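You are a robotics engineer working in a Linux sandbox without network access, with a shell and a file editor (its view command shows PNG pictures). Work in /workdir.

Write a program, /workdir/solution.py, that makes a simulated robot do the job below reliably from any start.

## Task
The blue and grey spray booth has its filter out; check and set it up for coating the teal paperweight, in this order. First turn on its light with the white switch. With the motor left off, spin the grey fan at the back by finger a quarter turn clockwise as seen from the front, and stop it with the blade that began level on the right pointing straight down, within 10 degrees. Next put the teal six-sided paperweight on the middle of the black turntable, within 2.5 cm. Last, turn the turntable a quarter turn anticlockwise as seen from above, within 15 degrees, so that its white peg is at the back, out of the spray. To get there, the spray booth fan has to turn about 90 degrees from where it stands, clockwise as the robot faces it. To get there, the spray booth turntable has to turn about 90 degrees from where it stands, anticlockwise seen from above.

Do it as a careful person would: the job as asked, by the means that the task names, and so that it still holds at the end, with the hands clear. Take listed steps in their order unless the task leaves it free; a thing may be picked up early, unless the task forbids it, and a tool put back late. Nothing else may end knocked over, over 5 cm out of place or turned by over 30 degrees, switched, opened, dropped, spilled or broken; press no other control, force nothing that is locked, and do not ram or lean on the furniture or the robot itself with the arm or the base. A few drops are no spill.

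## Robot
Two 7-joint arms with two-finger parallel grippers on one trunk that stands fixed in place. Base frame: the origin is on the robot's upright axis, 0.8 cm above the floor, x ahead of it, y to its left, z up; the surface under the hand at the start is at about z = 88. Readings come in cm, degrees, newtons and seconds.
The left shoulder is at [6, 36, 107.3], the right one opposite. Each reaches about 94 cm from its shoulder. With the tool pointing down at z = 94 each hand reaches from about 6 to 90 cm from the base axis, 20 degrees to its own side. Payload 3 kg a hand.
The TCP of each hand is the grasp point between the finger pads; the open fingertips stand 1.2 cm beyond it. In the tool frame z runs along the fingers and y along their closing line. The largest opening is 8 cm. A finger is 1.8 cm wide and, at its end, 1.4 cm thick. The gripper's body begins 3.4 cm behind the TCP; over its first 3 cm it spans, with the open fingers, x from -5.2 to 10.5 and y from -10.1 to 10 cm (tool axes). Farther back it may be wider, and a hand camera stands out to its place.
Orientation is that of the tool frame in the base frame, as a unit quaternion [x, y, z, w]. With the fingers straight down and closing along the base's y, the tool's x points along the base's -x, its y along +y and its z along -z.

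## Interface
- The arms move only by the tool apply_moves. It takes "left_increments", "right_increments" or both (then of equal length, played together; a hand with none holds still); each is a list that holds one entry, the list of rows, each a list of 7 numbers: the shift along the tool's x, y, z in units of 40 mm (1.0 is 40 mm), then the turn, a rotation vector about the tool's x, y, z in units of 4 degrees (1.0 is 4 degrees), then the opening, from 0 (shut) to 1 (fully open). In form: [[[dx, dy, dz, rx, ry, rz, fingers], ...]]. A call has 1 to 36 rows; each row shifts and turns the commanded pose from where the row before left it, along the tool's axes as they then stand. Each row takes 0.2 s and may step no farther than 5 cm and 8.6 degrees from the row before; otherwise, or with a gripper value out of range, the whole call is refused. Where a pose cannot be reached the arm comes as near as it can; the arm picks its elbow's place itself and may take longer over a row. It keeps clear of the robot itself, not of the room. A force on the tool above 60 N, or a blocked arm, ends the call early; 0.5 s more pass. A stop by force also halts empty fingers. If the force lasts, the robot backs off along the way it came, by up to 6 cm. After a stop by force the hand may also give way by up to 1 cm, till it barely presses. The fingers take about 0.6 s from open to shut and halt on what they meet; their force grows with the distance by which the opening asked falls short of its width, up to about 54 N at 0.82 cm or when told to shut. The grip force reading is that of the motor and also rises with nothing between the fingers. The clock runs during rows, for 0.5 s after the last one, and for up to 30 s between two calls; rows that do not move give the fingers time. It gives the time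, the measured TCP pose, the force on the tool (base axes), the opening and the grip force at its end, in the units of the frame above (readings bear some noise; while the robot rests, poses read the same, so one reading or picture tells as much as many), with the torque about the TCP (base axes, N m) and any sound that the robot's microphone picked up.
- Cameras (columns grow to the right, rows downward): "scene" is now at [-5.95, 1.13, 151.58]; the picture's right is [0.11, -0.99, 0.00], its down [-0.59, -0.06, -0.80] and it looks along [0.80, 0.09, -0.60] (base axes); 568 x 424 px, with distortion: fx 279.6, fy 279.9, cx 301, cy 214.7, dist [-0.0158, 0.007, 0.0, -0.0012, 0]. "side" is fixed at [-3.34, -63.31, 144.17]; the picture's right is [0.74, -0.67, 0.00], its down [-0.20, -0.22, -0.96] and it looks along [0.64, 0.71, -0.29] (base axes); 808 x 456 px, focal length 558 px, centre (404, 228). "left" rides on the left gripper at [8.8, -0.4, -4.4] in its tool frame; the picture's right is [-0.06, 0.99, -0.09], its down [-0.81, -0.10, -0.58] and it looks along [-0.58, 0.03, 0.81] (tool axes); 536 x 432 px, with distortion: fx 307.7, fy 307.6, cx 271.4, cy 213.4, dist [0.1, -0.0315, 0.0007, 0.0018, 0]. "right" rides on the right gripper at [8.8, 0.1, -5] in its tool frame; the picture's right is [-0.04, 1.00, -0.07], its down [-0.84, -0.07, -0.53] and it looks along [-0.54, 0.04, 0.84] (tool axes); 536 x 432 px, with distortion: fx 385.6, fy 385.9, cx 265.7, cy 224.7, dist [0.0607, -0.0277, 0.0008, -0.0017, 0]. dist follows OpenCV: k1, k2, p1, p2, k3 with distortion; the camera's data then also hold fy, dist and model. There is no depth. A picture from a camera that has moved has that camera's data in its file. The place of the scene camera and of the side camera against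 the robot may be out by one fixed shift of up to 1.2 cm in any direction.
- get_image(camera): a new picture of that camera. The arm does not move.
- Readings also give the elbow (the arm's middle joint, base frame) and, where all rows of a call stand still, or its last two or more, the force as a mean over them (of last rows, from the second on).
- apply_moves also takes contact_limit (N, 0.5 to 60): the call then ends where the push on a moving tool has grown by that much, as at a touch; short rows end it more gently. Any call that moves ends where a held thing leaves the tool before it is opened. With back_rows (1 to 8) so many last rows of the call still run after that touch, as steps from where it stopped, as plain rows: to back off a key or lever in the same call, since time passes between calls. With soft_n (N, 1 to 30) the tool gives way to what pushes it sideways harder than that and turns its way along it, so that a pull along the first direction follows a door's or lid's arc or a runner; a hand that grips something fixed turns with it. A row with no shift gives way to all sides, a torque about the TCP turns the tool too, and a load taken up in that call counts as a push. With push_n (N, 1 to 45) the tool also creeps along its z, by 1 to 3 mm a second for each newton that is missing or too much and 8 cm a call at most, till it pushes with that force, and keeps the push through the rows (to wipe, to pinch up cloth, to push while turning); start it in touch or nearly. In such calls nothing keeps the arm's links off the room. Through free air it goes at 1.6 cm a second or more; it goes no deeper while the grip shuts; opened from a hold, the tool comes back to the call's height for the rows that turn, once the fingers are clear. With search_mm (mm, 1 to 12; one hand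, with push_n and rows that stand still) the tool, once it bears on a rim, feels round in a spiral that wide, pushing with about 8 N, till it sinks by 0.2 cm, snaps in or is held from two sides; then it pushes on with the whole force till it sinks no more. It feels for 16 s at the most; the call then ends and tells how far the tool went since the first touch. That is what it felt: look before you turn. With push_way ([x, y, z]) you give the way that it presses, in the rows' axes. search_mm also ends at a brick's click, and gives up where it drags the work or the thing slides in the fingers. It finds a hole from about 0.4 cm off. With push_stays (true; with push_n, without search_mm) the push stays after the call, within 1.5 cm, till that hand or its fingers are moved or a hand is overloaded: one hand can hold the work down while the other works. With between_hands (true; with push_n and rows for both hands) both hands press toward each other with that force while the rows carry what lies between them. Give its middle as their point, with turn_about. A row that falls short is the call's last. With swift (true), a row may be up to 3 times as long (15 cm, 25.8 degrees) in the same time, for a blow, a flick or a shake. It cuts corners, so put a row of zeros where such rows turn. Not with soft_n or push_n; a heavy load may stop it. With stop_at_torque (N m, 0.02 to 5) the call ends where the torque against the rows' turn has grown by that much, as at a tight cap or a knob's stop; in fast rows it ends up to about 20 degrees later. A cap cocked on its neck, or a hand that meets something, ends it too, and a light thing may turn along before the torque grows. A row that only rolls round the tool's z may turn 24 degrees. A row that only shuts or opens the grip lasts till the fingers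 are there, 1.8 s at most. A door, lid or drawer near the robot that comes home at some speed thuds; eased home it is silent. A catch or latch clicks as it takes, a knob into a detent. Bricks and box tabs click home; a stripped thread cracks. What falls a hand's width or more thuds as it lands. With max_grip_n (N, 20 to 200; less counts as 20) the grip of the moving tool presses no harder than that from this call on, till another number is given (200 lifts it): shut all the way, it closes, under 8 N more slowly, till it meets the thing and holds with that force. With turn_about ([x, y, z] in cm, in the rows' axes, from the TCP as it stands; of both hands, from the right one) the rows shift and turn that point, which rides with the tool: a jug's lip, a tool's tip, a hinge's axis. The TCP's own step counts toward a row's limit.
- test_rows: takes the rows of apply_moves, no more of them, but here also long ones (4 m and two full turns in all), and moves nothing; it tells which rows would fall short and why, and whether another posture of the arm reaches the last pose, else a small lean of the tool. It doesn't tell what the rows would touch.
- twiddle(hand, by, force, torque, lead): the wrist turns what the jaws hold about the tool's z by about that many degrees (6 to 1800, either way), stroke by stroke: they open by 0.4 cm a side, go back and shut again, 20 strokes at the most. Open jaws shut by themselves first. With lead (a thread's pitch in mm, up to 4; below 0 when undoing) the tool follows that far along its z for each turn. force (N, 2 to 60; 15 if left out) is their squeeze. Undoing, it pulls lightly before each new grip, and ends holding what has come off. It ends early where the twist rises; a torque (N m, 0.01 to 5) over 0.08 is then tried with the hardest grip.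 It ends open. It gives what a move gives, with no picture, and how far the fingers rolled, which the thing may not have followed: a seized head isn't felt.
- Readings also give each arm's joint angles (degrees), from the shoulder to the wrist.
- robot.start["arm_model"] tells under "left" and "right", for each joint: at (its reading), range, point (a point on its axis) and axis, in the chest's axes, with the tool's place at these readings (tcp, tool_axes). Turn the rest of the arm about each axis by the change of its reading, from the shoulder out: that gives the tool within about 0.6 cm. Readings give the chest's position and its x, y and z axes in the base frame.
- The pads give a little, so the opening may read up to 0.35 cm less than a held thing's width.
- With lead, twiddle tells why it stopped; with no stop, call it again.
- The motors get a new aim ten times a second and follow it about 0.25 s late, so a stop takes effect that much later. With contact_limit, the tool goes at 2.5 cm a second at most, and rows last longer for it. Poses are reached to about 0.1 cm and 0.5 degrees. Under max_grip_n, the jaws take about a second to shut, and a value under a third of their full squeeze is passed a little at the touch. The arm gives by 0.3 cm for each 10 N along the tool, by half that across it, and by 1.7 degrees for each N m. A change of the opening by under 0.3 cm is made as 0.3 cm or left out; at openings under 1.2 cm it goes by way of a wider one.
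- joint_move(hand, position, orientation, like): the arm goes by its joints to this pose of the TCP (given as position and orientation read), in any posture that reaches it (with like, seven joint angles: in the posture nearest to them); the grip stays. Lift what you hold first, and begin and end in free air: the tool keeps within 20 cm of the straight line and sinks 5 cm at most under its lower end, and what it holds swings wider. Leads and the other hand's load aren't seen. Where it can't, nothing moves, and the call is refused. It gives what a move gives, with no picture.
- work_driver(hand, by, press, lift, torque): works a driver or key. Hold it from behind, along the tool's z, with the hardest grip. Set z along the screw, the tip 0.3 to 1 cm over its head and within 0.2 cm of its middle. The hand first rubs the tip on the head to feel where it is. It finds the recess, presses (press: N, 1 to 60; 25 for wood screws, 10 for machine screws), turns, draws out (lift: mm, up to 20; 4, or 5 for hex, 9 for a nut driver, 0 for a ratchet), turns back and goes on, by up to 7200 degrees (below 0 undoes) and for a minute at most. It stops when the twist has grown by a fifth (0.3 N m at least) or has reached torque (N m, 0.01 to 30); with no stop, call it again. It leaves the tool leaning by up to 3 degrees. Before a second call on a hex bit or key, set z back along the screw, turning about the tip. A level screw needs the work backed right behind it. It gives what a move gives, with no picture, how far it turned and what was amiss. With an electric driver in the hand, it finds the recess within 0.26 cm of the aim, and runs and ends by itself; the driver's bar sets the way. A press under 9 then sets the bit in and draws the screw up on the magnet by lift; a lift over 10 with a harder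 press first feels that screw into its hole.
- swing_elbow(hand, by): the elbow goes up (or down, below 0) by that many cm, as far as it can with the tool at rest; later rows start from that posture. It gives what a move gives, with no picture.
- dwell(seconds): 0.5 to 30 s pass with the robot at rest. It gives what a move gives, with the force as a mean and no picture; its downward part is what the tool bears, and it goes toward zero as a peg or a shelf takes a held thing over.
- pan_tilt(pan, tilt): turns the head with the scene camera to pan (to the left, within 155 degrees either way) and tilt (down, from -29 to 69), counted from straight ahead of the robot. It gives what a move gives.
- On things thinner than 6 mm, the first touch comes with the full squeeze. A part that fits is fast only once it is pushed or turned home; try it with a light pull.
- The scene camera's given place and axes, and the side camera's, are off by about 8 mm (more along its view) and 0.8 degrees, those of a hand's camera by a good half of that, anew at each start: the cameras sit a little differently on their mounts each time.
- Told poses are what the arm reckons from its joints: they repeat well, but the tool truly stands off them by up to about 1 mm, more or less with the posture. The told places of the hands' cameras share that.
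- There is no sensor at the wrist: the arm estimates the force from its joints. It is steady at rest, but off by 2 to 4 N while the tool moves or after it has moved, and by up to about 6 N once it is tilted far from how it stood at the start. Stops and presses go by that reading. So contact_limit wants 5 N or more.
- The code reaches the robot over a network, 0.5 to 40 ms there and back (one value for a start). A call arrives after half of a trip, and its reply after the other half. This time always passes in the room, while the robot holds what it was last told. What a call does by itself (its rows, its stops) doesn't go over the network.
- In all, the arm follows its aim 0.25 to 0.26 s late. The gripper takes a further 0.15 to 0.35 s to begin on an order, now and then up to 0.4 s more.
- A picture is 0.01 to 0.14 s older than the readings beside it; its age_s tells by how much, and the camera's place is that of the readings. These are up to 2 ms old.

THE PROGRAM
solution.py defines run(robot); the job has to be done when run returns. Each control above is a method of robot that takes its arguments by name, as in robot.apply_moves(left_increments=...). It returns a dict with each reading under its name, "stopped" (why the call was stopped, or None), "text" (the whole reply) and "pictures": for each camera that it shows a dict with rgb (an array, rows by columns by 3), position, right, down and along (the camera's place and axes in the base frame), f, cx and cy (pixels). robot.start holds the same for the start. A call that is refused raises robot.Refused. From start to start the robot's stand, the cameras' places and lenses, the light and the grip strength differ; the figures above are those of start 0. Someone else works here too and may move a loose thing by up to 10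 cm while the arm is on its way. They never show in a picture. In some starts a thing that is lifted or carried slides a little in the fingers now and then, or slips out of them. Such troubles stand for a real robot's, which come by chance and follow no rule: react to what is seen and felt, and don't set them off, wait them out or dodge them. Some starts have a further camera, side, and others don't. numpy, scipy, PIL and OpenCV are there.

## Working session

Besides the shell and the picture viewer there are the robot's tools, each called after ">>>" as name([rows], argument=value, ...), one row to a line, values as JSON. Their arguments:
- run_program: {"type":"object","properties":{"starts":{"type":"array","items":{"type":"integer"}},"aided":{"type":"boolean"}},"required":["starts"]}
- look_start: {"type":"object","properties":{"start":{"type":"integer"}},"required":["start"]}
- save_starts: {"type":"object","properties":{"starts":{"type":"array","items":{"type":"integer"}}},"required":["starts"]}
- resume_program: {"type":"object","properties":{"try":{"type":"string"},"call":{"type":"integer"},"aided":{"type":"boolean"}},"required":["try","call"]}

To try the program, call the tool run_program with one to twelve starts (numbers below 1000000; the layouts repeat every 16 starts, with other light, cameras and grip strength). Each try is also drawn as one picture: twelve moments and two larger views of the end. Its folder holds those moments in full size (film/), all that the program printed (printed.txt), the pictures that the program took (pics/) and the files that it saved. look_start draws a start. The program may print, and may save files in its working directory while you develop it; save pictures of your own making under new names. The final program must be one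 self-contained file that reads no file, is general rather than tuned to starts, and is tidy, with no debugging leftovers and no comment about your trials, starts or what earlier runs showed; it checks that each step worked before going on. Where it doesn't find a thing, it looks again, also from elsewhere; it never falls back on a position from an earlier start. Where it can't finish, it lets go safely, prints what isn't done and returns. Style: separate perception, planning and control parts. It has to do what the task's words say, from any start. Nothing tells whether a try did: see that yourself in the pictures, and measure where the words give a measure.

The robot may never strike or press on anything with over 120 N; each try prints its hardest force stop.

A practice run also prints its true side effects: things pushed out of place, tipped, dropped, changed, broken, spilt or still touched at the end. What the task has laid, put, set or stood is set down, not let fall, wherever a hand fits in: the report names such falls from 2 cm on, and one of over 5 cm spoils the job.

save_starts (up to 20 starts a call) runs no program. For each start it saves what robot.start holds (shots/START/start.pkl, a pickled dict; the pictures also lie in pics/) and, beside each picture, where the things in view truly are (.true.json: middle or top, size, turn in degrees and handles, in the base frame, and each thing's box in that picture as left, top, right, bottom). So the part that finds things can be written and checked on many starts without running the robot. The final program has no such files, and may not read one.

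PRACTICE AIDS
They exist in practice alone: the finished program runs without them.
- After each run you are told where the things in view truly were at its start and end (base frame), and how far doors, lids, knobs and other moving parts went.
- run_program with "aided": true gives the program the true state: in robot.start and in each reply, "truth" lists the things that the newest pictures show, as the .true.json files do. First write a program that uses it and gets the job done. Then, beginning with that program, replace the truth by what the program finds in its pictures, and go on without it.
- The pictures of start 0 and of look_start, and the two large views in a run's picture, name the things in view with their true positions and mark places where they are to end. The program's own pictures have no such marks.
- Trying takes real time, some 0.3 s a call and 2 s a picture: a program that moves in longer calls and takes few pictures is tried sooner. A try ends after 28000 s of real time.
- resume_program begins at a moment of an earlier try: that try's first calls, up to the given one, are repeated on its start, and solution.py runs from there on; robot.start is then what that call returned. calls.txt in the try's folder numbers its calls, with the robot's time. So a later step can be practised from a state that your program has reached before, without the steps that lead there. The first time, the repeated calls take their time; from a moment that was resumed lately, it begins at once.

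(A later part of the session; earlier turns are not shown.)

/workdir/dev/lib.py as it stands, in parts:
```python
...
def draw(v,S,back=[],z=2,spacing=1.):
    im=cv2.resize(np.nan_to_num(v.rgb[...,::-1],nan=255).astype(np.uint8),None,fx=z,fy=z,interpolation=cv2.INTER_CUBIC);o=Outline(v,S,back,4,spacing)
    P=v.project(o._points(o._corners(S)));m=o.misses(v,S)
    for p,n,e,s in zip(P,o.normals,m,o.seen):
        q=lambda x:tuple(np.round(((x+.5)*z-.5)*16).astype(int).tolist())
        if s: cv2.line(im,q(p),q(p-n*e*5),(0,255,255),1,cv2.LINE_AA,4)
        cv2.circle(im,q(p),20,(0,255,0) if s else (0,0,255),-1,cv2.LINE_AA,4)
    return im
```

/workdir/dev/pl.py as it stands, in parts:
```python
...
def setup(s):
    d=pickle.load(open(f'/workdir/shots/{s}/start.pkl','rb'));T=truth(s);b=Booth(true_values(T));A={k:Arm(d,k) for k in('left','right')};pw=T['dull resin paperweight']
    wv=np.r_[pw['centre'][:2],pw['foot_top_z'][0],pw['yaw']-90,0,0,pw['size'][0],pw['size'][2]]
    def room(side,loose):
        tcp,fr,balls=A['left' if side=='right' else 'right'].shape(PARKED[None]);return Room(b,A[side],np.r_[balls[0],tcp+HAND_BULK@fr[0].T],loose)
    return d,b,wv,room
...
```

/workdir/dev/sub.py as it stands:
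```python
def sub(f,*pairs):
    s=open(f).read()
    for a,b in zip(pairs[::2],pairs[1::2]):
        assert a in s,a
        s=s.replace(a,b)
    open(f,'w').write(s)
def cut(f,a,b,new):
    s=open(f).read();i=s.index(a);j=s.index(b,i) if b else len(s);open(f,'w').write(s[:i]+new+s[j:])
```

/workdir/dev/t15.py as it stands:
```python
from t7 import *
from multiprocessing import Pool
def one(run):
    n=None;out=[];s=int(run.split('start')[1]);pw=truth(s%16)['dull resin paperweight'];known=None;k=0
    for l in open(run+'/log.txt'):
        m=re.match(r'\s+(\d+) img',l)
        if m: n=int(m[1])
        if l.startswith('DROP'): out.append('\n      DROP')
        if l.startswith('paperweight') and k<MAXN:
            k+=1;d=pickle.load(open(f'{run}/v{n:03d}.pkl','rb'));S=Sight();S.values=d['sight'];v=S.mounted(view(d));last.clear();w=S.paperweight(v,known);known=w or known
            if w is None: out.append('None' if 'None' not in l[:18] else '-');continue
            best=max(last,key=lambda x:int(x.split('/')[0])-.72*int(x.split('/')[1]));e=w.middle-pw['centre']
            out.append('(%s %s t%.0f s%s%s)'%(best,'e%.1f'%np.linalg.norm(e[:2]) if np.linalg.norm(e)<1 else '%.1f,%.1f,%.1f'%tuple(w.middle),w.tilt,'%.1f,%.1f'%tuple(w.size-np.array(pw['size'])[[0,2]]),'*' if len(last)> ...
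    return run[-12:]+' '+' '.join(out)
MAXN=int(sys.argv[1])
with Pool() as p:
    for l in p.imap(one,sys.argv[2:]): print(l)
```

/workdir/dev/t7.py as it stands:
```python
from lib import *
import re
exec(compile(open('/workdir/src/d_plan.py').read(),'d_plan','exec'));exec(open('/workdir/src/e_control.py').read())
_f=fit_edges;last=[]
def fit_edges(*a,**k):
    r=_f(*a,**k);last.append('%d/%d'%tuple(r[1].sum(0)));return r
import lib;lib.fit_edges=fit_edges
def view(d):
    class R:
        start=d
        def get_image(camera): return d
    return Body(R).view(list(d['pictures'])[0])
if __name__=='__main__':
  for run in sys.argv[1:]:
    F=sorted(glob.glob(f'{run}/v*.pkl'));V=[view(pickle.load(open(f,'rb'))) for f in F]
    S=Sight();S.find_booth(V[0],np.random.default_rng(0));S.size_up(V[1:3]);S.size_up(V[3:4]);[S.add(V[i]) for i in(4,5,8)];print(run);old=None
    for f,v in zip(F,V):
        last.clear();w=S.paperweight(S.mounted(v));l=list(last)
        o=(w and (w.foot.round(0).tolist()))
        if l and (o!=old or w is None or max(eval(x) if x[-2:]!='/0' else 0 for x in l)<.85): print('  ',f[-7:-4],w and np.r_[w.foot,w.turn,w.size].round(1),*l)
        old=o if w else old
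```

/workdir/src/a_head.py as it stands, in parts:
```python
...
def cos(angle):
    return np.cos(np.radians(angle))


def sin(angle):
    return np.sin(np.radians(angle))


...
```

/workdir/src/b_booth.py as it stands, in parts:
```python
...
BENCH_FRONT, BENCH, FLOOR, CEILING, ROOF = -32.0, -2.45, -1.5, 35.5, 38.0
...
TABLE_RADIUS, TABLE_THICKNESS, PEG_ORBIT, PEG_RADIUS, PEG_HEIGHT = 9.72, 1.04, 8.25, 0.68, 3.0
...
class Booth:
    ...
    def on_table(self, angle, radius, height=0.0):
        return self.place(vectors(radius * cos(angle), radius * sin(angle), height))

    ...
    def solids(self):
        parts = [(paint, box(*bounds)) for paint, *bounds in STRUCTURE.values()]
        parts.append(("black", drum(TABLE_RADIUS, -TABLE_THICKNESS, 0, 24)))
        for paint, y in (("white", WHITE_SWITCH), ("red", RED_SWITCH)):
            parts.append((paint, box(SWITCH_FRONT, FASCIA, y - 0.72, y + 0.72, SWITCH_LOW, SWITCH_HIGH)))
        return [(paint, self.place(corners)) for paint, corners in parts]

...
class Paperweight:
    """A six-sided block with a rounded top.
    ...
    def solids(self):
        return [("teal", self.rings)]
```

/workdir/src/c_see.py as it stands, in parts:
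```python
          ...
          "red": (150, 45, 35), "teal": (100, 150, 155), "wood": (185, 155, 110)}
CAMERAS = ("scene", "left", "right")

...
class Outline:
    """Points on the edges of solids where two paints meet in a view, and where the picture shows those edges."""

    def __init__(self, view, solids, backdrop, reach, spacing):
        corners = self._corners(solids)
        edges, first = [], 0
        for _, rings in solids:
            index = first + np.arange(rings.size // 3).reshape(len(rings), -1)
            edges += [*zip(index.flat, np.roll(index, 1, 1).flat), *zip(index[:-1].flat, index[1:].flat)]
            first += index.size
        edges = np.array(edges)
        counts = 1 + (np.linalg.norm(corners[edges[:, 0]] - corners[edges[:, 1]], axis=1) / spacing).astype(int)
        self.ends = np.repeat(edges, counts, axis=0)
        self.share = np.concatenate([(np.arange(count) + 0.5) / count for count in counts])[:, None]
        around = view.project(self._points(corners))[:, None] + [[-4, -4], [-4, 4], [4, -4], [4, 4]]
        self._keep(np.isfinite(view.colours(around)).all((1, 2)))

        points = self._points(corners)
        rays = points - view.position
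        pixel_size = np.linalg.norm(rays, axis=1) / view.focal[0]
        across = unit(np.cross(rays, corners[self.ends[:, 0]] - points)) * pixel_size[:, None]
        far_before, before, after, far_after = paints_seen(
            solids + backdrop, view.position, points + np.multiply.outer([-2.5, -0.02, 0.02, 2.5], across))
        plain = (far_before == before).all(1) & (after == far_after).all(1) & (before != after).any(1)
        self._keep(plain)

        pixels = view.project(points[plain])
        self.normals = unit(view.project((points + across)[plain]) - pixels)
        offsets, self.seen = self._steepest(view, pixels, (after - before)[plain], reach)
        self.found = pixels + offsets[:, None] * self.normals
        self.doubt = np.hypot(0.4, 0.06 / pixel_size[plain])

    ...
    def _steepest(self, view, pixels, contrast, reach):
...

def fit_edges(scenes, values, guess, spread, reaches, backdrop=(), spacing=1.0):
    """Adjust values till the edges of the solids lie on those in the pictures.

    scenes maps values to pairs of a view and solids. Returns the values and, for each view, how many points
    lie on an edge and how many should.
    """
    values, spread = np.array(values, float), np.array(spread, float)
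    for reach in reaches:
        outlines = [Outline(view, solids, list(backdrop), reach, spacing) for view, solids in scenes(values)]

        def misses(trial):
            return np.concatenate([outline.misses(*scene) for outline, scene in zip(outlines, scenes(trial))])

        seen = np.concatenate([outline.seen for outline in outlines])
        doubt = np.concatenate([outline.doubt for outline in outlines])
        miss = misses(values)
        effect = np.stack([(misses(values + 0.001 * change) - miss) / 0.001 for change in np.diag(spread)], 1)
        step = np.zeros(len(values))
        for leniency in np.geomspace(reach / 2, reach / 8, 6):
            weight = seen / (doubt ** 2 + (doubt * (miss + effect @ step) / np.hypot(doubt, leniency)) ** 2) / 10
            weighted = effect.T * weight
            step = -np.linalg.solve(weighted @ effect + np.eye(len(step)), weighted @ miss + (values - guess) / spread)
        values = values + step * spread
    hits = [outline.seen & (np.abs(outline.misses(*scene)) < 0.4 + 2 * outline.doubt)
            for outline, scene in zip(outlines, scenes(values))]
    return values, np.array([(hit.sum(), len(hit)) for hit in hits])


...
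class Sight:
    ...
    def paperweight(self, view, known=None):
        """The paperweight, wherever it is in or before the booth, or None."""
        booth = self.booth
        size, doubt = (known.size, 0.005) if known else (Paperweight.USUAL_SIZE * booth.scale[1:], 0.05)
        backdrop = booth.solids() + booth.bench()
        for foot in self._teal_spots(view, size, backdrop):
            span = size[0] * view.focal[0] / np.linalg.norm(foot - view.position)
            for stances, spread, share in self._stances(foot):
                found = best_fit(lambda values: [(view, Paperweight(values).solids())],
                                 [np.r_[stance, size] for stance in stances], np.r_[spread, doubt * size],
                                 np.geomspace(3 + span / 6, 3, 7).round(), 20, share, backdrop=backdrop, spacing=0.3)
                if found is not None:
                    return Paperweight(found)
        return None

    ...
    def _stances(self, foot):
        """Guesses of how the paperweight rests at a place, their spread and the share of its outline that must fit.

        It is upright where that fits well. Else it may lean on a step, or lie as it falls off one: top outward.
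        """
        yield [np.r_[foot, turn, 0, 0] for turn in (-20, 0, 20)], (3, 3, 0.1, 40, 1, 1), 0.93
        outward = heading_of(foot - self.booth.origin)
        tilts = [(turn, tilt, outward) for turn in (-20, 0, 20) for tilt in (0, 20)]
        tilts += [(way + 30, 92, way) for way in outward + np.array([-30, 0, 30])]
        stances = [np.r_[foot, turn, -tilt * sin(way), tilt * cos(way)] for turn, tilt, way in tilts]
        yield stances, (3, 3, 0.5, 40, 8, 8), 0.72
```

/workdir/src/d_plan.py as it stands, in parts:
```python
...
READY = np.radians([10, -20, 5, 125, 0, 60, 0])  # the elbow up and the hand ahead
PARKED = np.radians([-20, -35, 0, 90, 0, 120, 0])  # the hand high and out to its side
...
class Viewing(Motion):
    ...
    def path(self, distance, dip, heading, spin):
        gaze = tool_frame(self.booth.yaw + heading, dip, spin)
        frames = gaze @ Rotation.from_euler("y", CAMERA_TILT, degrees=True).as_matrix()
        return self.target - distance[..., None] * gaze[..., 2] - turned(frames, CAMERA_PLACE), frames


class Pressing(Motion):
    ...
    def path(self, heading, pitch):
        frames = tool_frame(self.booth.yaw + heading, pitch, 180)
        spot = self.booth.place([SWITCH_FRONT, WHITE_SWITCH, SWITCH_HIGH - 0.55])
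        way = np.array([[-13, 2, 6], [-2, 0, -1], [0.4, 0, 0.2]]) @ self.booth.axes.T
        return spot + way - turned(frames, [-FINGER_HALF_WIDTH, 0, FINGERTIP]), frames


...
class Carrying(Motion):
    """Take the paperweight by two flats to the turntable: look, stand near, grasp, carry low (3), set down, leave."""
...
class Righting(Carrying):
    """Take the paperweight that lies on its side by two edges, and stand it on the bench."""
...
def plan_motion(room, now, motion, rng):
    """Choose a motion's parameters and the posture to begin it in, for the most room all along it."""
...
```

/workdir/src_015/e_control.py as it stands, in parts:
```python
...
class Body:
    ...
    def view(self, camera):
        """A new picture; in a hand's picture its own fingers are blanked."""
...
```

```bash
cd /workdir && cp src/c_see.py /tmp/c_see_a.py && python - <<'E'
import sys;sys.path.insert(0,'dev')
from sub import sub
sub('src/c_see.py','''        offsets, self.seen = self._steepest(view, pixels, (after - before)[plain], reach)
''','''        contrast = (after - before)[plain]
        if solids[0][0] == "teal":  # told by its hue, since shadows around it change the lightness as much
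            contrast -= HUE * contrast.mean(1, keepdims=True)
        offsets, self.seen = self._steepest(view, pixels, contrast, reach)
''','CAMERAS =','import os;HUE=float(os.environ["HUE"])\nCAMERAS =')
E
cd dev; for h in 0 0.8 0.9 0.97; do HUE=$h OMP_NUM_THREADS=1 python t15.py 14 ../runs/01[45]_* > /tmp/h$h.txt; python - <<E
import re,numpy as np
t=open('/tmp/h$h.txt').read();r=np.array([int(a)/int(b) for a,b in re.findall(r'\((\d+)/(\d+)',t)]);print($h,len(r),t.count('None'),r.mean(),np.percentile(r,[2,10,25,50]))
E
done; cat /tmp/h0.9.txt
```

```text
0 123 4 0.9407273563436127 [0.75965915 0.84446624 0.89285714 0.96428571]
0.8 128 0 0.9771289634087746 [0.83557715 0.92025435 0.97660576 1.        ]
0.9 128 0 0.9877685912764576 [0.90956509 0.95147679 1.         1.        ]
0.97 128 0 0.9971629690920372 [0.94339623 1.         1.         1.        ]
014_start102 - (85/85 e0.1 t0 s0.0,-0.3) (82/82 e0.1 t0 s0.0,-0.3) (54/54 e0.2 t0 s0.0,-0.3) 
      DROP (82/82 37.2,-16.1,78.5 t16 s0.0,-0.3*) (81/81 37.1,-16.2,78.5 t16 s0.0,-0.3*) (81/81 37.1,-16.2,78.5 t16 s0.0,-0.3*) (54/54 53.8,-14.4,80.0 t0 s0.0,-0.3) (83/83 53.3,-14.0,80.0 t0 s0.0,-0.3)
014_start106 - (83/83 e0.2 t0 s-0.1,0.1) (82/82 e0.1 t0 s-0.1,0.1) (54/54 e0.1 t0 s-0.1,0.1) 
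      DROP (82/82 42.3,-6.8,80.1 t17 s-0.1,0.1*) (81/82 42.2,-6.7,80.2 t18 s-0.1,0.1*) (80/80 41.9,-6.8,79.9 t4 s-0.1,0.1*) (81/81 42.1,-6.7,80.2 t18 s-0.1,0.1*) (81/81 42.0,-6.8,80.2 t14 s-0.1,0.1*) (75/77 42.2,-6.8,79.9 t17 s-0.1,0.1*) (81/81 53.6,-6.5,80.6 t0 s-0.1,0.1) (82/82 53.8,-6.4,80.7 t1 s-0.1,0.1)
014_start110 - (85/85 e0.1 t0 s-0.1,0.1) (84/84 e0.2 t0 s-0.1,0.1) (54/54 e0.2 t0 s-0.1,0.1) 
      DROP (82/82 59.5,-14.3,88.8 t0 s-0.1,0.1) (78/84 59.4,-14.2,88.9 t1 s-0.1,0.1*) (54/54 59.5,-14.3,88.8 t0 s-0.1,0.1) (85/85 72.2,-15.2,90.2 t0 s-0.1,0.1) (83/84 72.3,-15.2,90.2 t0 s-0.1,0.1)
014_start111 - (91/91 e0.1 t0 s-0.1,-0.0) (90/90 e0.1 t0 s-0.1,-0.0) (60/60 e0.1 t0 s-0.1,-0.0) 
      DROP (96/96 42.2,2.8,85.4 t0 s-0.1,-0.0) (84/88 42.1,2.8,85.4 t0 s-0.1,-0.0) (60/60 42.1,2.8,85.3 t0 s-0.1,-0.0) (60/60 55.7,3.8,86.7 t0 s-0.1,-0.0) (90/90 55.6,3.9,86.7 t0 s-0.1,-0.0)
/014_start97 - (84/84 e0.2 t0 s-0.0,-0.3) (82/82 e0.1 t0 s-0.0,-0.3) (54/54 e0.0 t0 s-0.0,-0.3) 
      DROP (81/81 41.8,-5.8,83.1 t98 s0.0,-0.3*) (83/83 41.5,-5.8,83.1 t92 s0.0,-0.3*) (83/83 41.8,-5.8,83.1 t91 s0.0,-0.3*) (79/84 41.8,-5.8,83.0 t91 s0.0,-0.3*) (83/83 41.8,-5.8,83.0 t92 s0.0,-0.3*) (84/84 41.7,-5.8,83.1 t91 s0.0,-0.3*) (80/84 41.8,-5.8,83.1 t91 s0.0,-0.3*) (84/84 41.8,-5.8,83.1 t91 s0.0,-0.3*) (84/84 41.7,-5.8,83.1 t91 s0.0,-0.3*) (84/84 41.8,-5.8,83.1 t92 s0.0,-0.3*)
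/014_start99 - (97/97 e0.0 t0 s-0.1,-0.0) (88/88 e0.2 t0 s-0.1,-0.0) - (66/69 46.9,-7.4,85.6 t0 s-0.1,-0.0) (84/86 46.8,-7.4,85.6 t0 s-0.1,-0.0) (60/60 46.8,-7.4,85.5 t0 s-0.1,-0.0) 
      DROP (87/88 55.9,-10.1,87.5 t15 s-0.1,-0.0*) (86/87 56.0,-10.2,87.6 t15 s-0.1,-0.0*) (87/87 56.0,-10.1,87.5 t23 s-0.1,-0.0*) (88/88 66.8,-12.6,87.9 t0 s-0.1,-0.0) (88/88 66.6,-11.9,87.9 t0 s-0.1,-0.0)
015_start102 - (84/84 e0.1 t0 s-0.0,-0.3) (82/82 e0.2 t0 s-0.0,-0.3) (54/54 e0.2 t0 s-0.0,-0.3) 
      DROP (82/82 42.1,-15.5,79.6 t17 s-0.0,-0.3*) (75/83 42.0,-15.7,79.4 t19 s0.0,-0.3*) (84/84 42.1,-15.6,79.4 t23 s0.0,-0.3*) (76/83 41.9,-15.7,79.2 t10 s0.0,-0.3*) (76/82 41.9,-15.6,79.4 t18 s0.0,-0.3*) (82/82 41.7,-15.7,79.3 t10 s0.0,-0.3*) (75/81 41.9,-15.6,79.2 t13 s0.0,-0.3*) (50/52 42.1,-15.7,78.7 t0 s0.0,-0.3) (75/82 41.9,-15.5,79.3 t14 s0.0,-0.3*) (82/82 53.7,-14.6,80.0 t0 s0.0,-0.3)
015_start120 - (96/96 e0.1 t0 s-0.0,-0.3) (92/92 e0.1 t0 s-0.0,-0.3) (60/60 e0.1 t0 s-0.0,-0.3) 
      DROP (80/80 47.2,-7.3,99.7 t96 s-0.0,-0.3*) (89/93 47.1,-7.3,99.5 t94 s-0.0,-0.3*) (94/94 47.1,-7.2,99.8 t94 s-0.0,-0.3*) (96/96 47.1,-7.2,99.8 t94 s-0.0,-0.3*) (96/96 47.2,-7.3,99.9 t94 s-0.0,-0.3*) (97/97 47.2,-7.3,99.7 t94 s-0.0,-0.3*) (96/96 47.2,-7.3,99.9 t94 s-0.0,-0.3*) (83/95 47.2,-7.2,99.5 t94 s-0.0,-0.3*) (96/96 47.2,-7.2,99.5 t91 s-0.0,-0.3*) (96/96 47.2,-7.2,99.5 t91 s-0.0,-0.3*)
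015_start124 - (95/95 e0.0 t0 s-0.1,-0.1) (94/94 e0.2 t0 s-0.1,-0.1) - (81/81 46.7,5.5,100.4 t0 s-0.1,-0.1) (94/94 46.6,5.5,100.4 t0 s-0.1,-0.2) (60/60 46.6,5.5,100.4 t0 s-0.1,-0.2) 
      DROP (96/96 55.6,1.2,101.6 t95 s-0.1,-0.2*) (94/96 55.5,1.1,101.5 t93 s-0.1,-0.2*) (89/96 55.3,1.0,101.9 t93 s-0.1,-0.2*) (93/96 55.5,1.2,101.6 t92 s-0.1,-0.2*) (93/93 55.6,1.1,101.7 t94 s-0.1,-0.2*) (93/93 55.6,1.1,101.7 t95 s-0.1,-0.2*) (91/93 55.6,1.2,101.6 t94 s-0.1,-0.2*)
/015_start23 - (86/86 e0.1 t0 s-0.1,0.0) (84/84 e0.1 t0 s-0.1,0.0) (54/54 e0.1 t0 s-0.1,0.0) 
      DROP (74/74 47.0,3.3,87.4 t93 s-0.1,0.0*) (76/79 46.9,3.3,87.3 t100 s-0.1,0.0*) (78/78 47.0,3.4,87.4 t98 s-0.1,0.0*) (86/86 47.0,3.4,87.4 t95 s-0.1,0.0*) (86/86 47.0,3.4,87.5 t95 s-0.1,0.0*) (73/79 47.0,3.2,87.3 t99 s-0.1,0.0*) (83/83 47.0,3.4,87.5 t95 s-0.1,0.0*) (83/83 47.0,3.4,87.5 t95 s-0.1,0.0*) (71/80 46.9,3.2,87.3 t98 s-0.1,-0.0*) (81/81 47.0,3.4,87.4 t96 s-0.1,-0.0*)
/015_start27 - (89/89 e0.1 t0 s-0.1,0.0) (88/88 e0.1 t0 s-0.1,0.0) (60/60 e0.0 t0 s-0.1,0.0) 
      DROP (88/88 55.7,2.2,85.9 t0 s-0.1,0.0) (79/81 55.6,2.1,85.9 t0 s-0.1,0.0) (50/53 55.6,2.1,85.9 t0 s-0.1,0.0) (60/60 68.5,3.3,87.3 t0 s-0.1,0.0) (77/77 68.6,3.5,87.3 t0 s-0.1,0.0)
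/015_start97 - (84/84 e0.1 t0 s-0.0,-0.3) (82/82 e0.1 t0 s-0.0,-0.3) (54/54 e0.1 t0 s-0.0,-0.3) 
      DROP (80/80 43.1,-6.5,82.8 t0 s0.0,-0.3) (75/79 43.2,-6.5,82.8 t0 s0.0,-0.3) (52/52 43.2,-6.5,82.8 t0 s0.0,-0.3) (76/79 43.2,-6.5,82.8 t0 s0.0,-0.3) (76/79 43.2,-6.6,82.8 t0 s0.0,-0.3) (54/54 43.2,-6.5,82.8 t0 s0.0,-0.3) (82/82 55.7,-8.8,84.1 t0 s0.0,-0.3) (82/82 55.9,-9.2,84.1 t0 s0.0,-0.3)
```

```bash
cd /workdir && cp /tmp/c_see_a.py src/c_see.py && python - <<'E'
import sys;sys.path.insert(0,'dev')
from sub import sub
sub('src/c_see.py','''        offsets, self.seen = self._steepest(view, pixels, (after - before)[plain], reach)
''','''        contrast = (after - before)[plain]
        if by_hue:
            contrast -= contrast.mean(1, keepdims=True)
        offsets, self.seen = self._steepest(view, pixels, contrast, reach)
''','''and where the picture shows those edges."""

    def __init__(self, view, solids, backdrop, reach, spacing):''','''and where the picture shows those edges.

    They are sought within reach (pixels); by_hue leaves lightness aside, so that shadows do not count.
    """

    def __init__(self, view, solids, reach, backdrop=(), spacing=1.0, by_hue=False):''','solids + backdrop, view.position','[*solids, *backdrop], view.position',
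'reaches, backdrop=(), spacing=1.0):','reaches, **options):','Outline(view, solids, list(backdrop), reach, spacing)','Outline(view, solids, reach, **options)',
'''np.geomspace(3 + span / 6, 3, 7).round(), 20, share, backdrop=backdrop, spacing=0.3)''','''np.geomspace(3 + span / 6, 3, 7).round(), 30, share,
                                 backdrop=backdrop, spacing=0.3, by_hue=True)''','1, 1), 0.93','1, 1), 0.97','8, 8), 0.72','8, 8), 0.8')
sub('dev/lib.py','Outline(v,S,back,4,spacing)','Outline(v,S,4,back,spacing)')
E
cd dev; OMP_NUM_THREADS=1 python t15.py 14 ../runs/01[345]_* > /tmp/h.txt; python - <<E
import re,numpy as np
t=open('/tmp/h.txt').read();r=np.array([int(a)/int(b) for a,b in re.findall(r'\((\d+)/(\d+)',t)]);print(len(r),t.count('None'),r.mean(),np.percentile(r,[0,2,10,25,50]))
E
sed 's/ s[-0-9.]*,[-0-9.]*//g' /tmp/h.txt | cut -c1-330 | grep -v -E "^[/0].*01[45]_|^01[45]_"
cat > t16.py <<'E'
from pl import *
from multiprocessing import Pool
def one(a):
    s,way=a
    d,b,wv,room=setup(s);rng=np.random.default_rng(0)
    l={"peg":(b.on_table(-90, PEG_ORBIT), 1, PEG_HEIGHT)};h=b.yaw+way;t=time.time()
    if way: m=Righting(b,Paperweight(np.r_[b.on_table(way,14.6,FLOOR),h+30,-93*sin(h),93*cos(h),wv[6:]]))
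    else: m=Carrying(b,Paperweight(wv))
    P=plan_motion(room('right',l),READY,m,rng);r=P.margin;o='%.1f'%r;t=time.time()-t
    if r<1.5: P2=plan_motion(room('left',l),PARKED,m,rng);o+='/%.1f'%P2.margin;P=max(P,P2,key=lambda p:p.margin)
    return f'({way}):'+o+str(P.choice.round(1).tolist())+('!!!' if P.margin<.8 else '')+' %.0fs'%t
if __name__=='__main__':
    with Pool() as p:
        for s in map(int,sys.argv[1:]):
            print(s,*p.map(one,[(s,w) for w in(0,140,180,215)]),flush=True)
E
OMP_NUM_THREADS=1 python t16.py 6 10 1 15 2 14 4 12
```

```text
171 0 0.9994011208660174 [0.96428571 0.99354839 1.         1.         1.        ]
/013_start16 - (88/88 e0.1 t0) (86/86 e0.1 t0) (54/54 e0.0 t0) (54/54 65.3,0.2,92.7 t0)
/013_start18 - (91/91 e0.0 t0) (90/90 e0.1 t0) (60/60 e0.1 t0) (90/90 59.1,-3.2,97.2 t0)
/013_start20 - (94/94 e0.1 t0) (92/92 e0.0 t0) (58/58 36.7,-24.9,94.4 t0) (88/88 36.7,-25.0,94.4 t0) (92/92 36.8,-24.9,94.4 t0) (60/60 36.8,-24.9,94.3 t0) (60/60 64.7,-18.6,96.9 t0)
/013_start21 - (94/94 e0.2 t0) (88/88 e0.3 t0) (60/60 e0.1 t0) (60/60 71.3,-12.1,99.8 t0)
/013_start23 - (85/85 e0.1 t0) (84/84 e0.0 t0) (54/54 e0.1 t0) (54/54 62.2,3.3,88.6 t0)
/013_start24 - (94/94 e0.2 t0) (92/92 e0.1 t0) (60/60 e0.1 t0) (91/91 63.1,-8.1,101.0 t0)
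/013_start25 - (94/94 e0.2 t0) (90/90 e0.3 t0) (60/60 e0.2 t0) (92/92 67.5,-14.0,94.4 t0)
/013_start27 - (88/88 e0.1 t0) (88/88 e0.1 t0) (60/60 e0.1 t0) (60/60 68.6,3.4,87.2 t0)
/013_start28 - (96/96 e0.1 t0) (94/94 e0.2 t0) (60/60 e0.1 t0) (60/60 68.8,-7.8,103.0 t0)
/013_start29 - (80/80 e0.2 t0) (78/78 e0.1 t0) (48/48 e0.1 t0) (77/77 61.7,-11.4,90.1 t0)
      DROP (82/82 37.2,-16.1,78.5 t15*) (81/81 37.1,-16.2,78.6 t14*) (81/81 37.1,-16.2,78.5 t16*) (54/54 53.8,-14.4,80.0 t0) (83/83 53.3,-14.0,80.0 t0)
      DROP (83/83 42.3,-6.8,80.1 t16*) (82/82 42.2,-6.7,80.1 t18*) (82/82 42.3,-6.8,80.0 t19*) (84/84 42.2,-6.7,80.1 t19*) (82/82 42.1,-6.8,80.1 t14*) (77/77 42.2,-6.8,80.0 t17*) (81/81 53.6,-6.5,80.7 t0) (82/82 53.8,-6.4,80.7 t0)
      DROP (82/82 59.5,-14.3,88.8 t0) (84/84 59.5,-14.2,88.8 t0) (54/54 59.5,-14.3,88.8 t0) (88/88 72.2,-15.2,90.2 t0) (84/84 72.3,-15.2,90.2 t0)
      DROP (97/97 42.1,2.8,85.4 t0) (88/88 42.1,2.8,85.3 t0) (60/60 42.1,2.8,85.3 t0) (60/60 55.7,3.8,86.7 t0) (90/90 55.6,3.9,86.8 t0)
      DROP (87/87 41.8,-5.8,83.0 t97*) (83/83 41.5,-5.8,83.1 t92*) (83/83 41.7,-5.8,83.1 t92*) (81/84 41.8,-5.8,83.0 t91*) (83/83 41.8,-5.8,83.0 t92*) (84/84 41.7,-5.8,83.1 t92*) (87/87 41.8,-5.8,83.3 t93*) (84/84 41.7,-5.8,83.1 t92*) (84/84 41.7,-5.8,83.1 t92*) (85/85 41.8,-5.8,83.2 t93*)
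      DROP (84/84 55.9,-10.1,87.5 t14*) (84/84 56.0,-10.2,87.6 t14*) (86/86 56.0,-10.1,87.5 t23*) (84/84 66.8,-12.6,87.9 t0) (84/84 66.6,-11.9,87.9 t0)
      DROP (83/83 42.1,-15.5,79.6 t17*) (83/83 42.0,-15.7,79.3 t20*) (82/82 41.8,-15.7,79.2 t7*) (83/83 42.0,-15.6,79.3 t19*) (82/82 42.0,-15.6,79.3 t19*) (82/82 41.8,-15.5,79.2 t10*) (82/82 42.0,-15.6,79.3 t19*) (79/81 42.0,-15.6,79.3 t19*) (82/82 41.9,-15.5,79.3 t15*) (82/82 53.6,-14.6,80.0 t0)
      DROP (80/80 47.2,-7.3,99.7 t95*) (93/93 47.2,-7.3,99.5 t92*) (94/94 47.1,-7.2,99.8 t94*) (96/96 47.1,-7.2,99.8 t94*) (96/96 47.2,-7.3,99.9 t94*) (97/97 47.2,-7.3,99.7 t94*) (96/96 47.2,-7.3,99.8 t94*) (95/95 47.2,-7.2,99.5 t92*) (96/96 47.2,-7.2,99.5 t91*) (96/96 47.2,-7.2,99.5 t91*)
      DROP (96/96 55.6,1.2,101.6 t94*) (93/96 55.5,1.1,101.7 t94*) (96/96 55.7,1.1,101.4 t94*) (96/96 55.6,1.2,101.5 t94*) (92/93 55.6,1.2,101.6 t94*) (93/93 55.7,1.1,101.6 t95*) (93/93 55.6,1.2,101.6 t94*)
      DROP (73/73 46.9,3.3,87.3 t93*) (79/79 47.0,3.3,87.2 t97*) (79/79 47.1,3.4,87.3 t97*) (84/84 46.9,3.4,87.4 t95*) (83/83 46.9,3.4,87.5 t96*) (78/78 47.1,3.2,87.2 t97*) (84/84 47.0,3.4,87.5 t96*) (84/84 47.0,3.4,87.5 t96*) (80/80 47.0,3.3,87.2 t96*) (81/81 47.0,3.4,87.4 t96*)
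      DROP (88/88 55.6,2.2,85.9 t0) (80/80 55.6,2.1,85.9 t0) (55/55 55.6,2.1,85.9 t0) (60/60 68.5,3.3,87.3 t0) (88/88 68.6,3.5,87.3 t0)
      DROP (81/81 43.1,-6.5,82.8 t0) (79/79 43.2,-6.5,82.8 t0) (52/52 43.1,-6.5,82.8 t0) (78/78 43.2,-6.5,82.8 t0) (78/78 43.2,-6.6,82.8 t0) (54/54 43.2,-6.5,82.8 t0) (82/82 55.7,-8.8,84.1 t0) (82/82 55.9,-9.2,84.1 t0)
6 (0):1.8[-0.7, -19.7, 45.6, -0.0] 3s (140):-1.9/-2.0[-3.1, 45.0, 12.0]!!! 3s (180):-1.9/0.1[9.5, 20.8, 12.6]!!! 2s (215):-0.7/-4.3[40.0, 43.7, 22.0]!!! 2s
10 (0):1.7[-0.8, -38.7, 48.9, 0.1] 3s (140):-2.1/-2.0[38.8, 45.0, 22.0]!!! 3s (180):0.4/1.3[40.0, 32.4, 22.0] 2s (215):-1.1/-1.2[36.8, 43.2, 22.0]!!! 2s
1 (0):2.0[-0.5, -26.5, 47.6, 0.1] 3s (140):-2.7/-4.0[-40.0, 45.0, 22.0]!!! 3s (180):1.0/1.6[40.0, 32.8, 22.0] 2s (215):-0.4/-1.4[-40.0, 42.2, 22.0]!!! 2s
15 (0):2.0[-0.0, -6.8, 53.1, 0.1] 3s (140):-2.4/-3.5[-27.9, 45.0, 12.9]!!! 2s (180):1.8[-40.0, 32.7, 22.0] 2s (215):0.8/0.1[-40.0, 37.5, 22.0] 2s
2 (0):2.0[-0.5, -24.3, 55.2, 0.1] 3s (140):-1.7/-2.4[-11.2, 45.0, 12.1]!!! 3s (180):1.9[-40.0, 34.9, 22.0] 2s (215):1.5[-40.0, 37.5, 22.0] 2s
14 (0):2.0[-0.5, -23.2, 50.2, 0.1] 3s (140):-3.0/-3.0[12.3, 45.0, 12.0]!!! 2s (180):1.6[-40.0, 32.2, 22.0] 2s (215):0.7/-14.6[-40.0, 37.0, 22.0]!!! 2s
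4 (0):2.0[-0.5, -24.1, 51.7, 0.1] 3s (140):-1.5/-2.4[-22.8, 45.0, 13.1]!!! 2s (180):1.1/2.0[27.0, 32.8, 21.9] 2s (215):1.8[-40.0, 36.3, 22.0] 2s
12 (0):2.0[-0.5, -21.7, 55.3, 0.1] 3s (140):-1.5/-1.5[31.1, 45.0, 12.7]!!! 3s (180):2.0[-30.6, 33.2, 18.1] 2s (215):1.9[-32.4, 38.1, 22.0] 2s
```

```bash
cd /workdir && wc -l src/*.py && cat dev/build.sh dev/drop.py && cat src/a_head.py src/b_booth.py
```

```text
   97 src/a_head.py
  136 src/b_booth.py
  351 src/c_see.py
  411 src/d_plan.py
  109 src/e_control.py
  262 src/f_job.py
 1366 total
cd /workdir; cat src/[a-f]_*.py > solution.py; [ "$1" = final ] || cat dev/dbg.py >> solution.py; python -m pyflakes solution.py 2>/dev/null; python -c "import ast;ast.parse(open('solution.py').read())"; wc -l solution.py

_glide=Hand.glide;_dropped=[0,0]
_fetch=Job.fetch_paperweight
def _f2(self):
    _T['job']=self;_fetch(self)
Job.fetch_paperweight=_f2
def _g2(self,poses,**k):
    if self.holding and not _dropped[0] and k.get('step')==1.2:
        _dropped[1]+=1
        if _dropped[1]==3:
            _dropped[0]=1;b=_T['job'].sight.booth
            r=np.random.default_rng(int(abs(b.origin[0])*1000));rad=r.choice([r.uniform(9.7,10.1),r.uniform(9.7,10.1),r.uniform(10,12)])*b.scale[0]
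            p=self.aim[0];out=unit((p-b.origin)*[1,1,0]);q=b.origin+out*rad;q[2]=p[2]
            _glide(self,[(q,self.aim[1])],**k);log('DROP at',rad/b.scale[0]);self.grip(8);return False
    return _glide(self,poses,**k)
Hand.glide=_g2
"""Set up the spray booth: light on, fan a quarter turn, paperweight on the turntable, turntable a quarter turn.

Lengths are in cm and angles in degrees, except joint vectors, which are in radians.
"""
from collections import namedtuple
from itertools import chain

import cv2
import numpy as np
from scipy.ndimage import map_coordinates
from scipy.spatial import ConvexHull
from scipy.spatial.distance import cdist
from scipy.spatial.transform import Rotation


class Unfinished(Exception):
    """A step cannot be completed."""


# ======================================================================================================
# Geometry
# ======================================================================================================

UP = np.array([0.0, 0.0, 1.0])


def unit(v):
    return v / np.linalg.norm(v, axis=-1, keepdims=True)


def wrap(angle, period=360.0):
    return (angle + period / 2) % period - period / 2


def cos(angle):
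    return np.cos(np.radians(angle))


def sin(angle):
    return np.sin(np.radians(angle))


def heading_of(v):
    return np.degrees(np.arctan2(v[1], v[0]))


def vectors(x, y, z):
    return np.stack(np.broadcast_arrays(x, y, z), axis=-1).astype(float)


def turned(rotations, v):
    return (rotations @ np.asarray(v, float)[..., None])[..., 0]


def tool_frame(yaw, pitch, roll):
    """Tool axes for fingers that head toward yaw and dip by pitch; at roll 0 the hand camera is on top."""
    angles = vectors(yaw, pitch, roll)
    level = np.array([[0.0, 0, 1], [0, -1, 0], [1, 0, 0]])
    frames = Rotation.from_euler("ZYX", angles.reshape(-1, 3), degrees=True).as_matrix() @ level
    return frames.reshape(angles.shape + (3,))


def box(x0, x1, y0, y1, z0, z1):
    """A box as rings of corners, the form that every solid here has."""
    return vectors([x0, x1, x1, x0], [y0, y0, y1, y1], [[z0], [z1]])


def ring(radius, z, sides, turn=0.0):
    angles = turn + np.arange(sides) * 360 / sides
    return vectors(radius * cos(angles), radius * sin(angles), z)


def drum(radius, z0, z1, sides):
    return ring(radius, [[z0], [z1]], sides)


def evolve(score, start, spread, rng, rounds=((96, 5), (32, 5), (10, 6), (3, 8)), brood=240):
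    """Maximise a score with many independent hill climbers, of which ever fewer are kept.

    score maps candidates (rows) to their values and their repaired forms. Returns the survivors, best first.
    """
    values, best = score(start)
    for kept, generations in rounds:
        order = np.argsort(-values)[:kept]
        values, best = values[order], best[order]
        rows, each = np.arange(len(best)), max(3, min(40, brood // len(best)))
        for _ in range(generations):
            reach = 10 ** rng.uniform(-1.2, 0, (len(best), each, 1))
            young = best[:, None] + reach * spread * rng.standard_normal((len(best), each, len(spread)))
            young_values, young = score(young.reshape(-1, len(spread)))
            pick = rows * each + young_values.reshape(-1, each).argmax(1)
            better = young_values[pick] > values
            values[better], best[better] = young_values[pick][better], young[pick][better]
    order = np.argsort(-values)
    return values[order], best[order]


# ======================================================================================================
# Shapes of the things
# ======================================================================================================
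# Booth frame: origin on the middle of the turntable's top, x toward the fan, y to the left, z up. These are
# proportions only: the booth's place, heading and its size along each axis are measured from the pictures.

BENCH_FRONT, BENCH, FLOOR, CEILING, ROOF = -32.0, -2.45, -1.5, 35.5, 38.0
LIP, SIDE_FRONT, FASCIA, RAIL_FRONT, BACK, DUCT_END, REAR = -15.5, -10.3, -6.8, 13.57, 17.5, 26.25, 30.0
DUCT_SIDE, RAIL_IN, RAIL_OUT, SIDE = 10.75, 12.24, 15.62, 22.83
DUCT_LOW, DUCT_HIGH, RAIL_TOP, FASCIA_LOW = 5.8, 28.4, 30.5, 33.7
SWITCH_FRONT, WHITE_SWITCH, RED_SWITCH, SWITCH_LOW, SWITCH_HIGH = -7.62, -17.55, -12.7, 34.54, 37.06
FAN_HEIGHT, FAN_FRONT, FAN_RADIUS, HUB_RADIUS = 17.1, 21.45, 9.55, 2.5
BLADE_HALF_WIDTH, BLADE_TWIST, BLADE_SPACING = 2.01, 26.0, 72.0
TABLE_RADIUS, TABLE_THICKNESS, PEG_ORBIT, PEG_RADIUS, PEG_HEIGHT = 9.72, 1.04, 8.25, 0.68, 3.0

STRUCTURE = {
    "floor": ("white", LIP, BACK, -SIDE, SIDE, BENCH, FLOOR),
    "left wall": ("white", SIDE_FRONT, REAR, SIDE, SIDE + 0.7, BENCH, FASCIA_LOW),
    "right wall": ("white", SIDE_FRONT, REAR, -SIDE - 0.7, -SIDE, BENCH, FASCIA_LOW),
    "left eaves": (None, SIDE_FRONT, REAR, SIDE - 1, SIDE + 0.7, FASCIA_LOW, ROOF),
    "right eaves": (None, SIDE_FRONT, REAR, -SIDE - 0.7, 1 - SIDE, FASCIA_LOW, ROOF),
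    "fascia": ("blue", FASCIA, FASCIA + 0.6, -SIDE, SIDE, FASCIA_LOW, ROOF),
    "roof": (None, FASCIA + 0.6, 11.5, -SIDE, SIDE, CEILING, ROOF),
    "under duct": ("blue", BACK, REAR, -SIDE, SIDE, FLOOR, DUCT_LOW),
    "over duct": ("blue", BACK, REAR, -SIDE, SIDE, DUCT_HIGH, ROOF),
    "left of duct": ("blue", BACK, REAR, DUCT_SIDE, SIDE, DUCT_LOW, DUCT_HIGH),
    "right of duct": ("blue", BACK, REAR, -SIDE, -DUCT_SIDE, DUCT_LOW, DUCT_HIGH),
    "end of duct": ("black", DUCT_END, REAR, -DUCT_SIDE, DUCT_SIDE, DUCT_LOW, DUCT_HIGH),
    "left rail": ("blue", RAIL_FRONT, RAIL_FRONT + 0.4, RAIL_IN, RAIL_OUT, FLOOR, RAIL_TOP),
    "right rail": ("blue", RAIL_FRONT, RAIL_FRONT + 0.4, -RAIL_OUT, -RAIL_IN, FLOOR, RAIL_TOP),
    "left slot": (None, RAIL_FRONT + 0.4, BACK, RAIL_IN, RAIL_OUT, FLOOR, RAIL_TOP),
    "right slot": (None, RAIL_FRONT + 0.4, BACK, -RAIL_OUT, -RAIL_IN, FLOOR, RAIL_TOP),
}
KEEP_OUT = {
    "bench": (BENCH_FRONT, 40, -200, 200, -90, BENCH),
    "turntable": (-TABLE_RADIUS, TABLE_RADIUS, -TABLE_RADIUS, TABLE_RADIUS, -9, 0),
    "fan": (FAN_FRONT, REAR, -DUCT_SIDE, DUCT_SIDE, DUCT_LOW, DUCT_HIGH),
    "switches": (SWITCH_FRONT, FASCIA, WHITE_SWITCH - 1, RED_SWITCH + 1, SWITCH_LOW, SWITCH_HIGH),
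    "wall and shelves": (5, 60, -200, 200, 48, 200),
    "things on the left": (-28, 40, 25, 200, -9, 19),
    "things on the right": (-20, 40, -200, -48, -9, 25),
    "side bench": (-200, 40, -200, -60, -90, BENCH),
    "things on the side bench": (-200, 40, -200, -80, -90, 200),
    **{name: part[1:] for name, part in STRUCTURE.items()},
}


class Booth:
    """The booth, from its place (x, y, z), its heading and its scale (x, y, z).

    Angles on the fan count anticlockwise from level right, seen from the front. Angles on the turntable count
    anticlockwise from the back, seen from above.
    """

    def __init__(self, values):
        self.origin, self.yaw, self.scale = values[:3], values[3], values[4:7]
        self.fan_scale = np.sqrt(self.scale[1] * self.scale[2])
        c, s = cos(self.yaw), sin(self.yaw)
        self.axes = np.array([[c, -s, 0], [s, c, 0], [0, 0, 1]])
        self.inward = self.axes[:, 0]

    def place(self, points):
        """Base-frame places of points given in the booth's proportions."""
        return self.origin + (np.asarray(points) * self.scale) @ self.axes.T

    def offsets(self, points):
        """Base-frame points in cm along the booth's axes."""
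        return (points - self.origin) @ self.axes

    def spoke(self, angle):
        return vectors(0, -cos(angle), sin(angle)) @ self.axes.T

    def on_blade(self, angle, points):
        """Places of points given in cm behind the fan's front, out along a blade and anticlockwise across it."""
        depth, out, across = np.split(points, 3, axis=-1)
        hub = self.place([FAN_FRONT, 0, FAN_HEIGHT])
        return hub + depth * self.inward + out * self.spoke(angle) + across * self.spoke(angle + 90)

    def on_table(self, angle, radius, height=0.0):
        return self.place(vectors(radius * cos(angle), radius * sin(angle), height))

    def ground(self, points):
        """The height of the turntable, the booth's floor or the bench, whichever lies under each point."""
        x, y, _ = np.moveaxis(self.offsets(points) / self.scale, -1, 0)
        level = np.select([np.hypot(x, y) < TABLE_RADIUS, (x > LIP) & (np.abs(y) < SIDE)], [0, FLOOR], BENCH)
        return self.origin[2] + level * self.scale[2]

    def solids(self):
        parts = [(paint, box(*bounds)) for paint, *bounds in STRUCTURE.values()]
        parts.append(("black", drum(TABLE_RADIUS, -TABLE_THICKNESS, 0, 24)))
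        for paint, y in (("white", WHITE_SWITCH), ("red", RED_SWITCH)):
            parts.append((paint, box(SWITCH_FRONT, FASCIA, y - 0.72, y + 0.72, SWITCH_LOW, SWITCH_HIGH)))
        return [(paint, self.place(corners)) for paint, corners in parts]

    def fan(self, angle):
        twist = Rotation.from_euler("y", -BLADE_TWIST, degrees=True).as_matrix()
        blade = box(-0.15, 0.15, 2, FAN_RADIUS, -BLADE_HALF_WIDTH, BLADE_HALF_WIDTH) @ twist.T + [1, 0, 0]
        parts = [("grey", turn, blade) for turn in np.arange(0, 360, BLADE_SPACING)]
        parts.append(("black", 0, drum(HUB_RADIUS, -0.05, 3.5, 24)[..., ::-1]))
        return [(paint, self.on_blade(angle + turn, corners * self.fan_scale)) for paint, turn, corners in parts]

    def peg(self, angle, orbit):
        return [("white", self.on_table(angle, orbit) + drum(PEG_RADIUS, 0, PEG_HEIGHT, 10) * self.scale)]

    def bench(self):
        return [("wood", self.place(box(-45, REAR, -60, 60, BENCH - 3, BENCH)))]


class Paperweight:
    """A six-sided block with a rounded top.

    Its values: the foot (x, y, z) under its middle, its turn about its own axis, its tilt (a level rotation
    vector), its width across the flats and its height.
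    """

    USUAL_SIZE = np.array([5.05, 4.6])
    PROFILE = ((1.0, -0.5), (0.92, 0.42), (0.8, 0.5))  # width and level of three rings, as shares of its size

    def __init__(self, values):
        self.foot, self.turn, self.size = values[:3], values[3], values[6:]
        self.width, self.height = self.size
        self.tilt = np.hypot(*values[4:6])
        self.lean = Rotation.from_rotvec([*values[4:6], 0], degrees=True).as_matrix()
        self.axis = self.lean[:, 2]
        rings = np.array([ring(width / np.sqrt(3), z, 6, self.turn) for width, z in self.PROFILE * self.size])
        rings = rings @ self.lean.T
        self.middle = self.foot - rings[..., 2].min() * UP
        self.rings = self.middle + rings

    def stands_like(self, other):
        return np.linalg.norm(self.middle - other.middle) < 2 and self.axis @ other.axis > cos(25)

    def solids(self):
        return [("teal", self.rings)]
```

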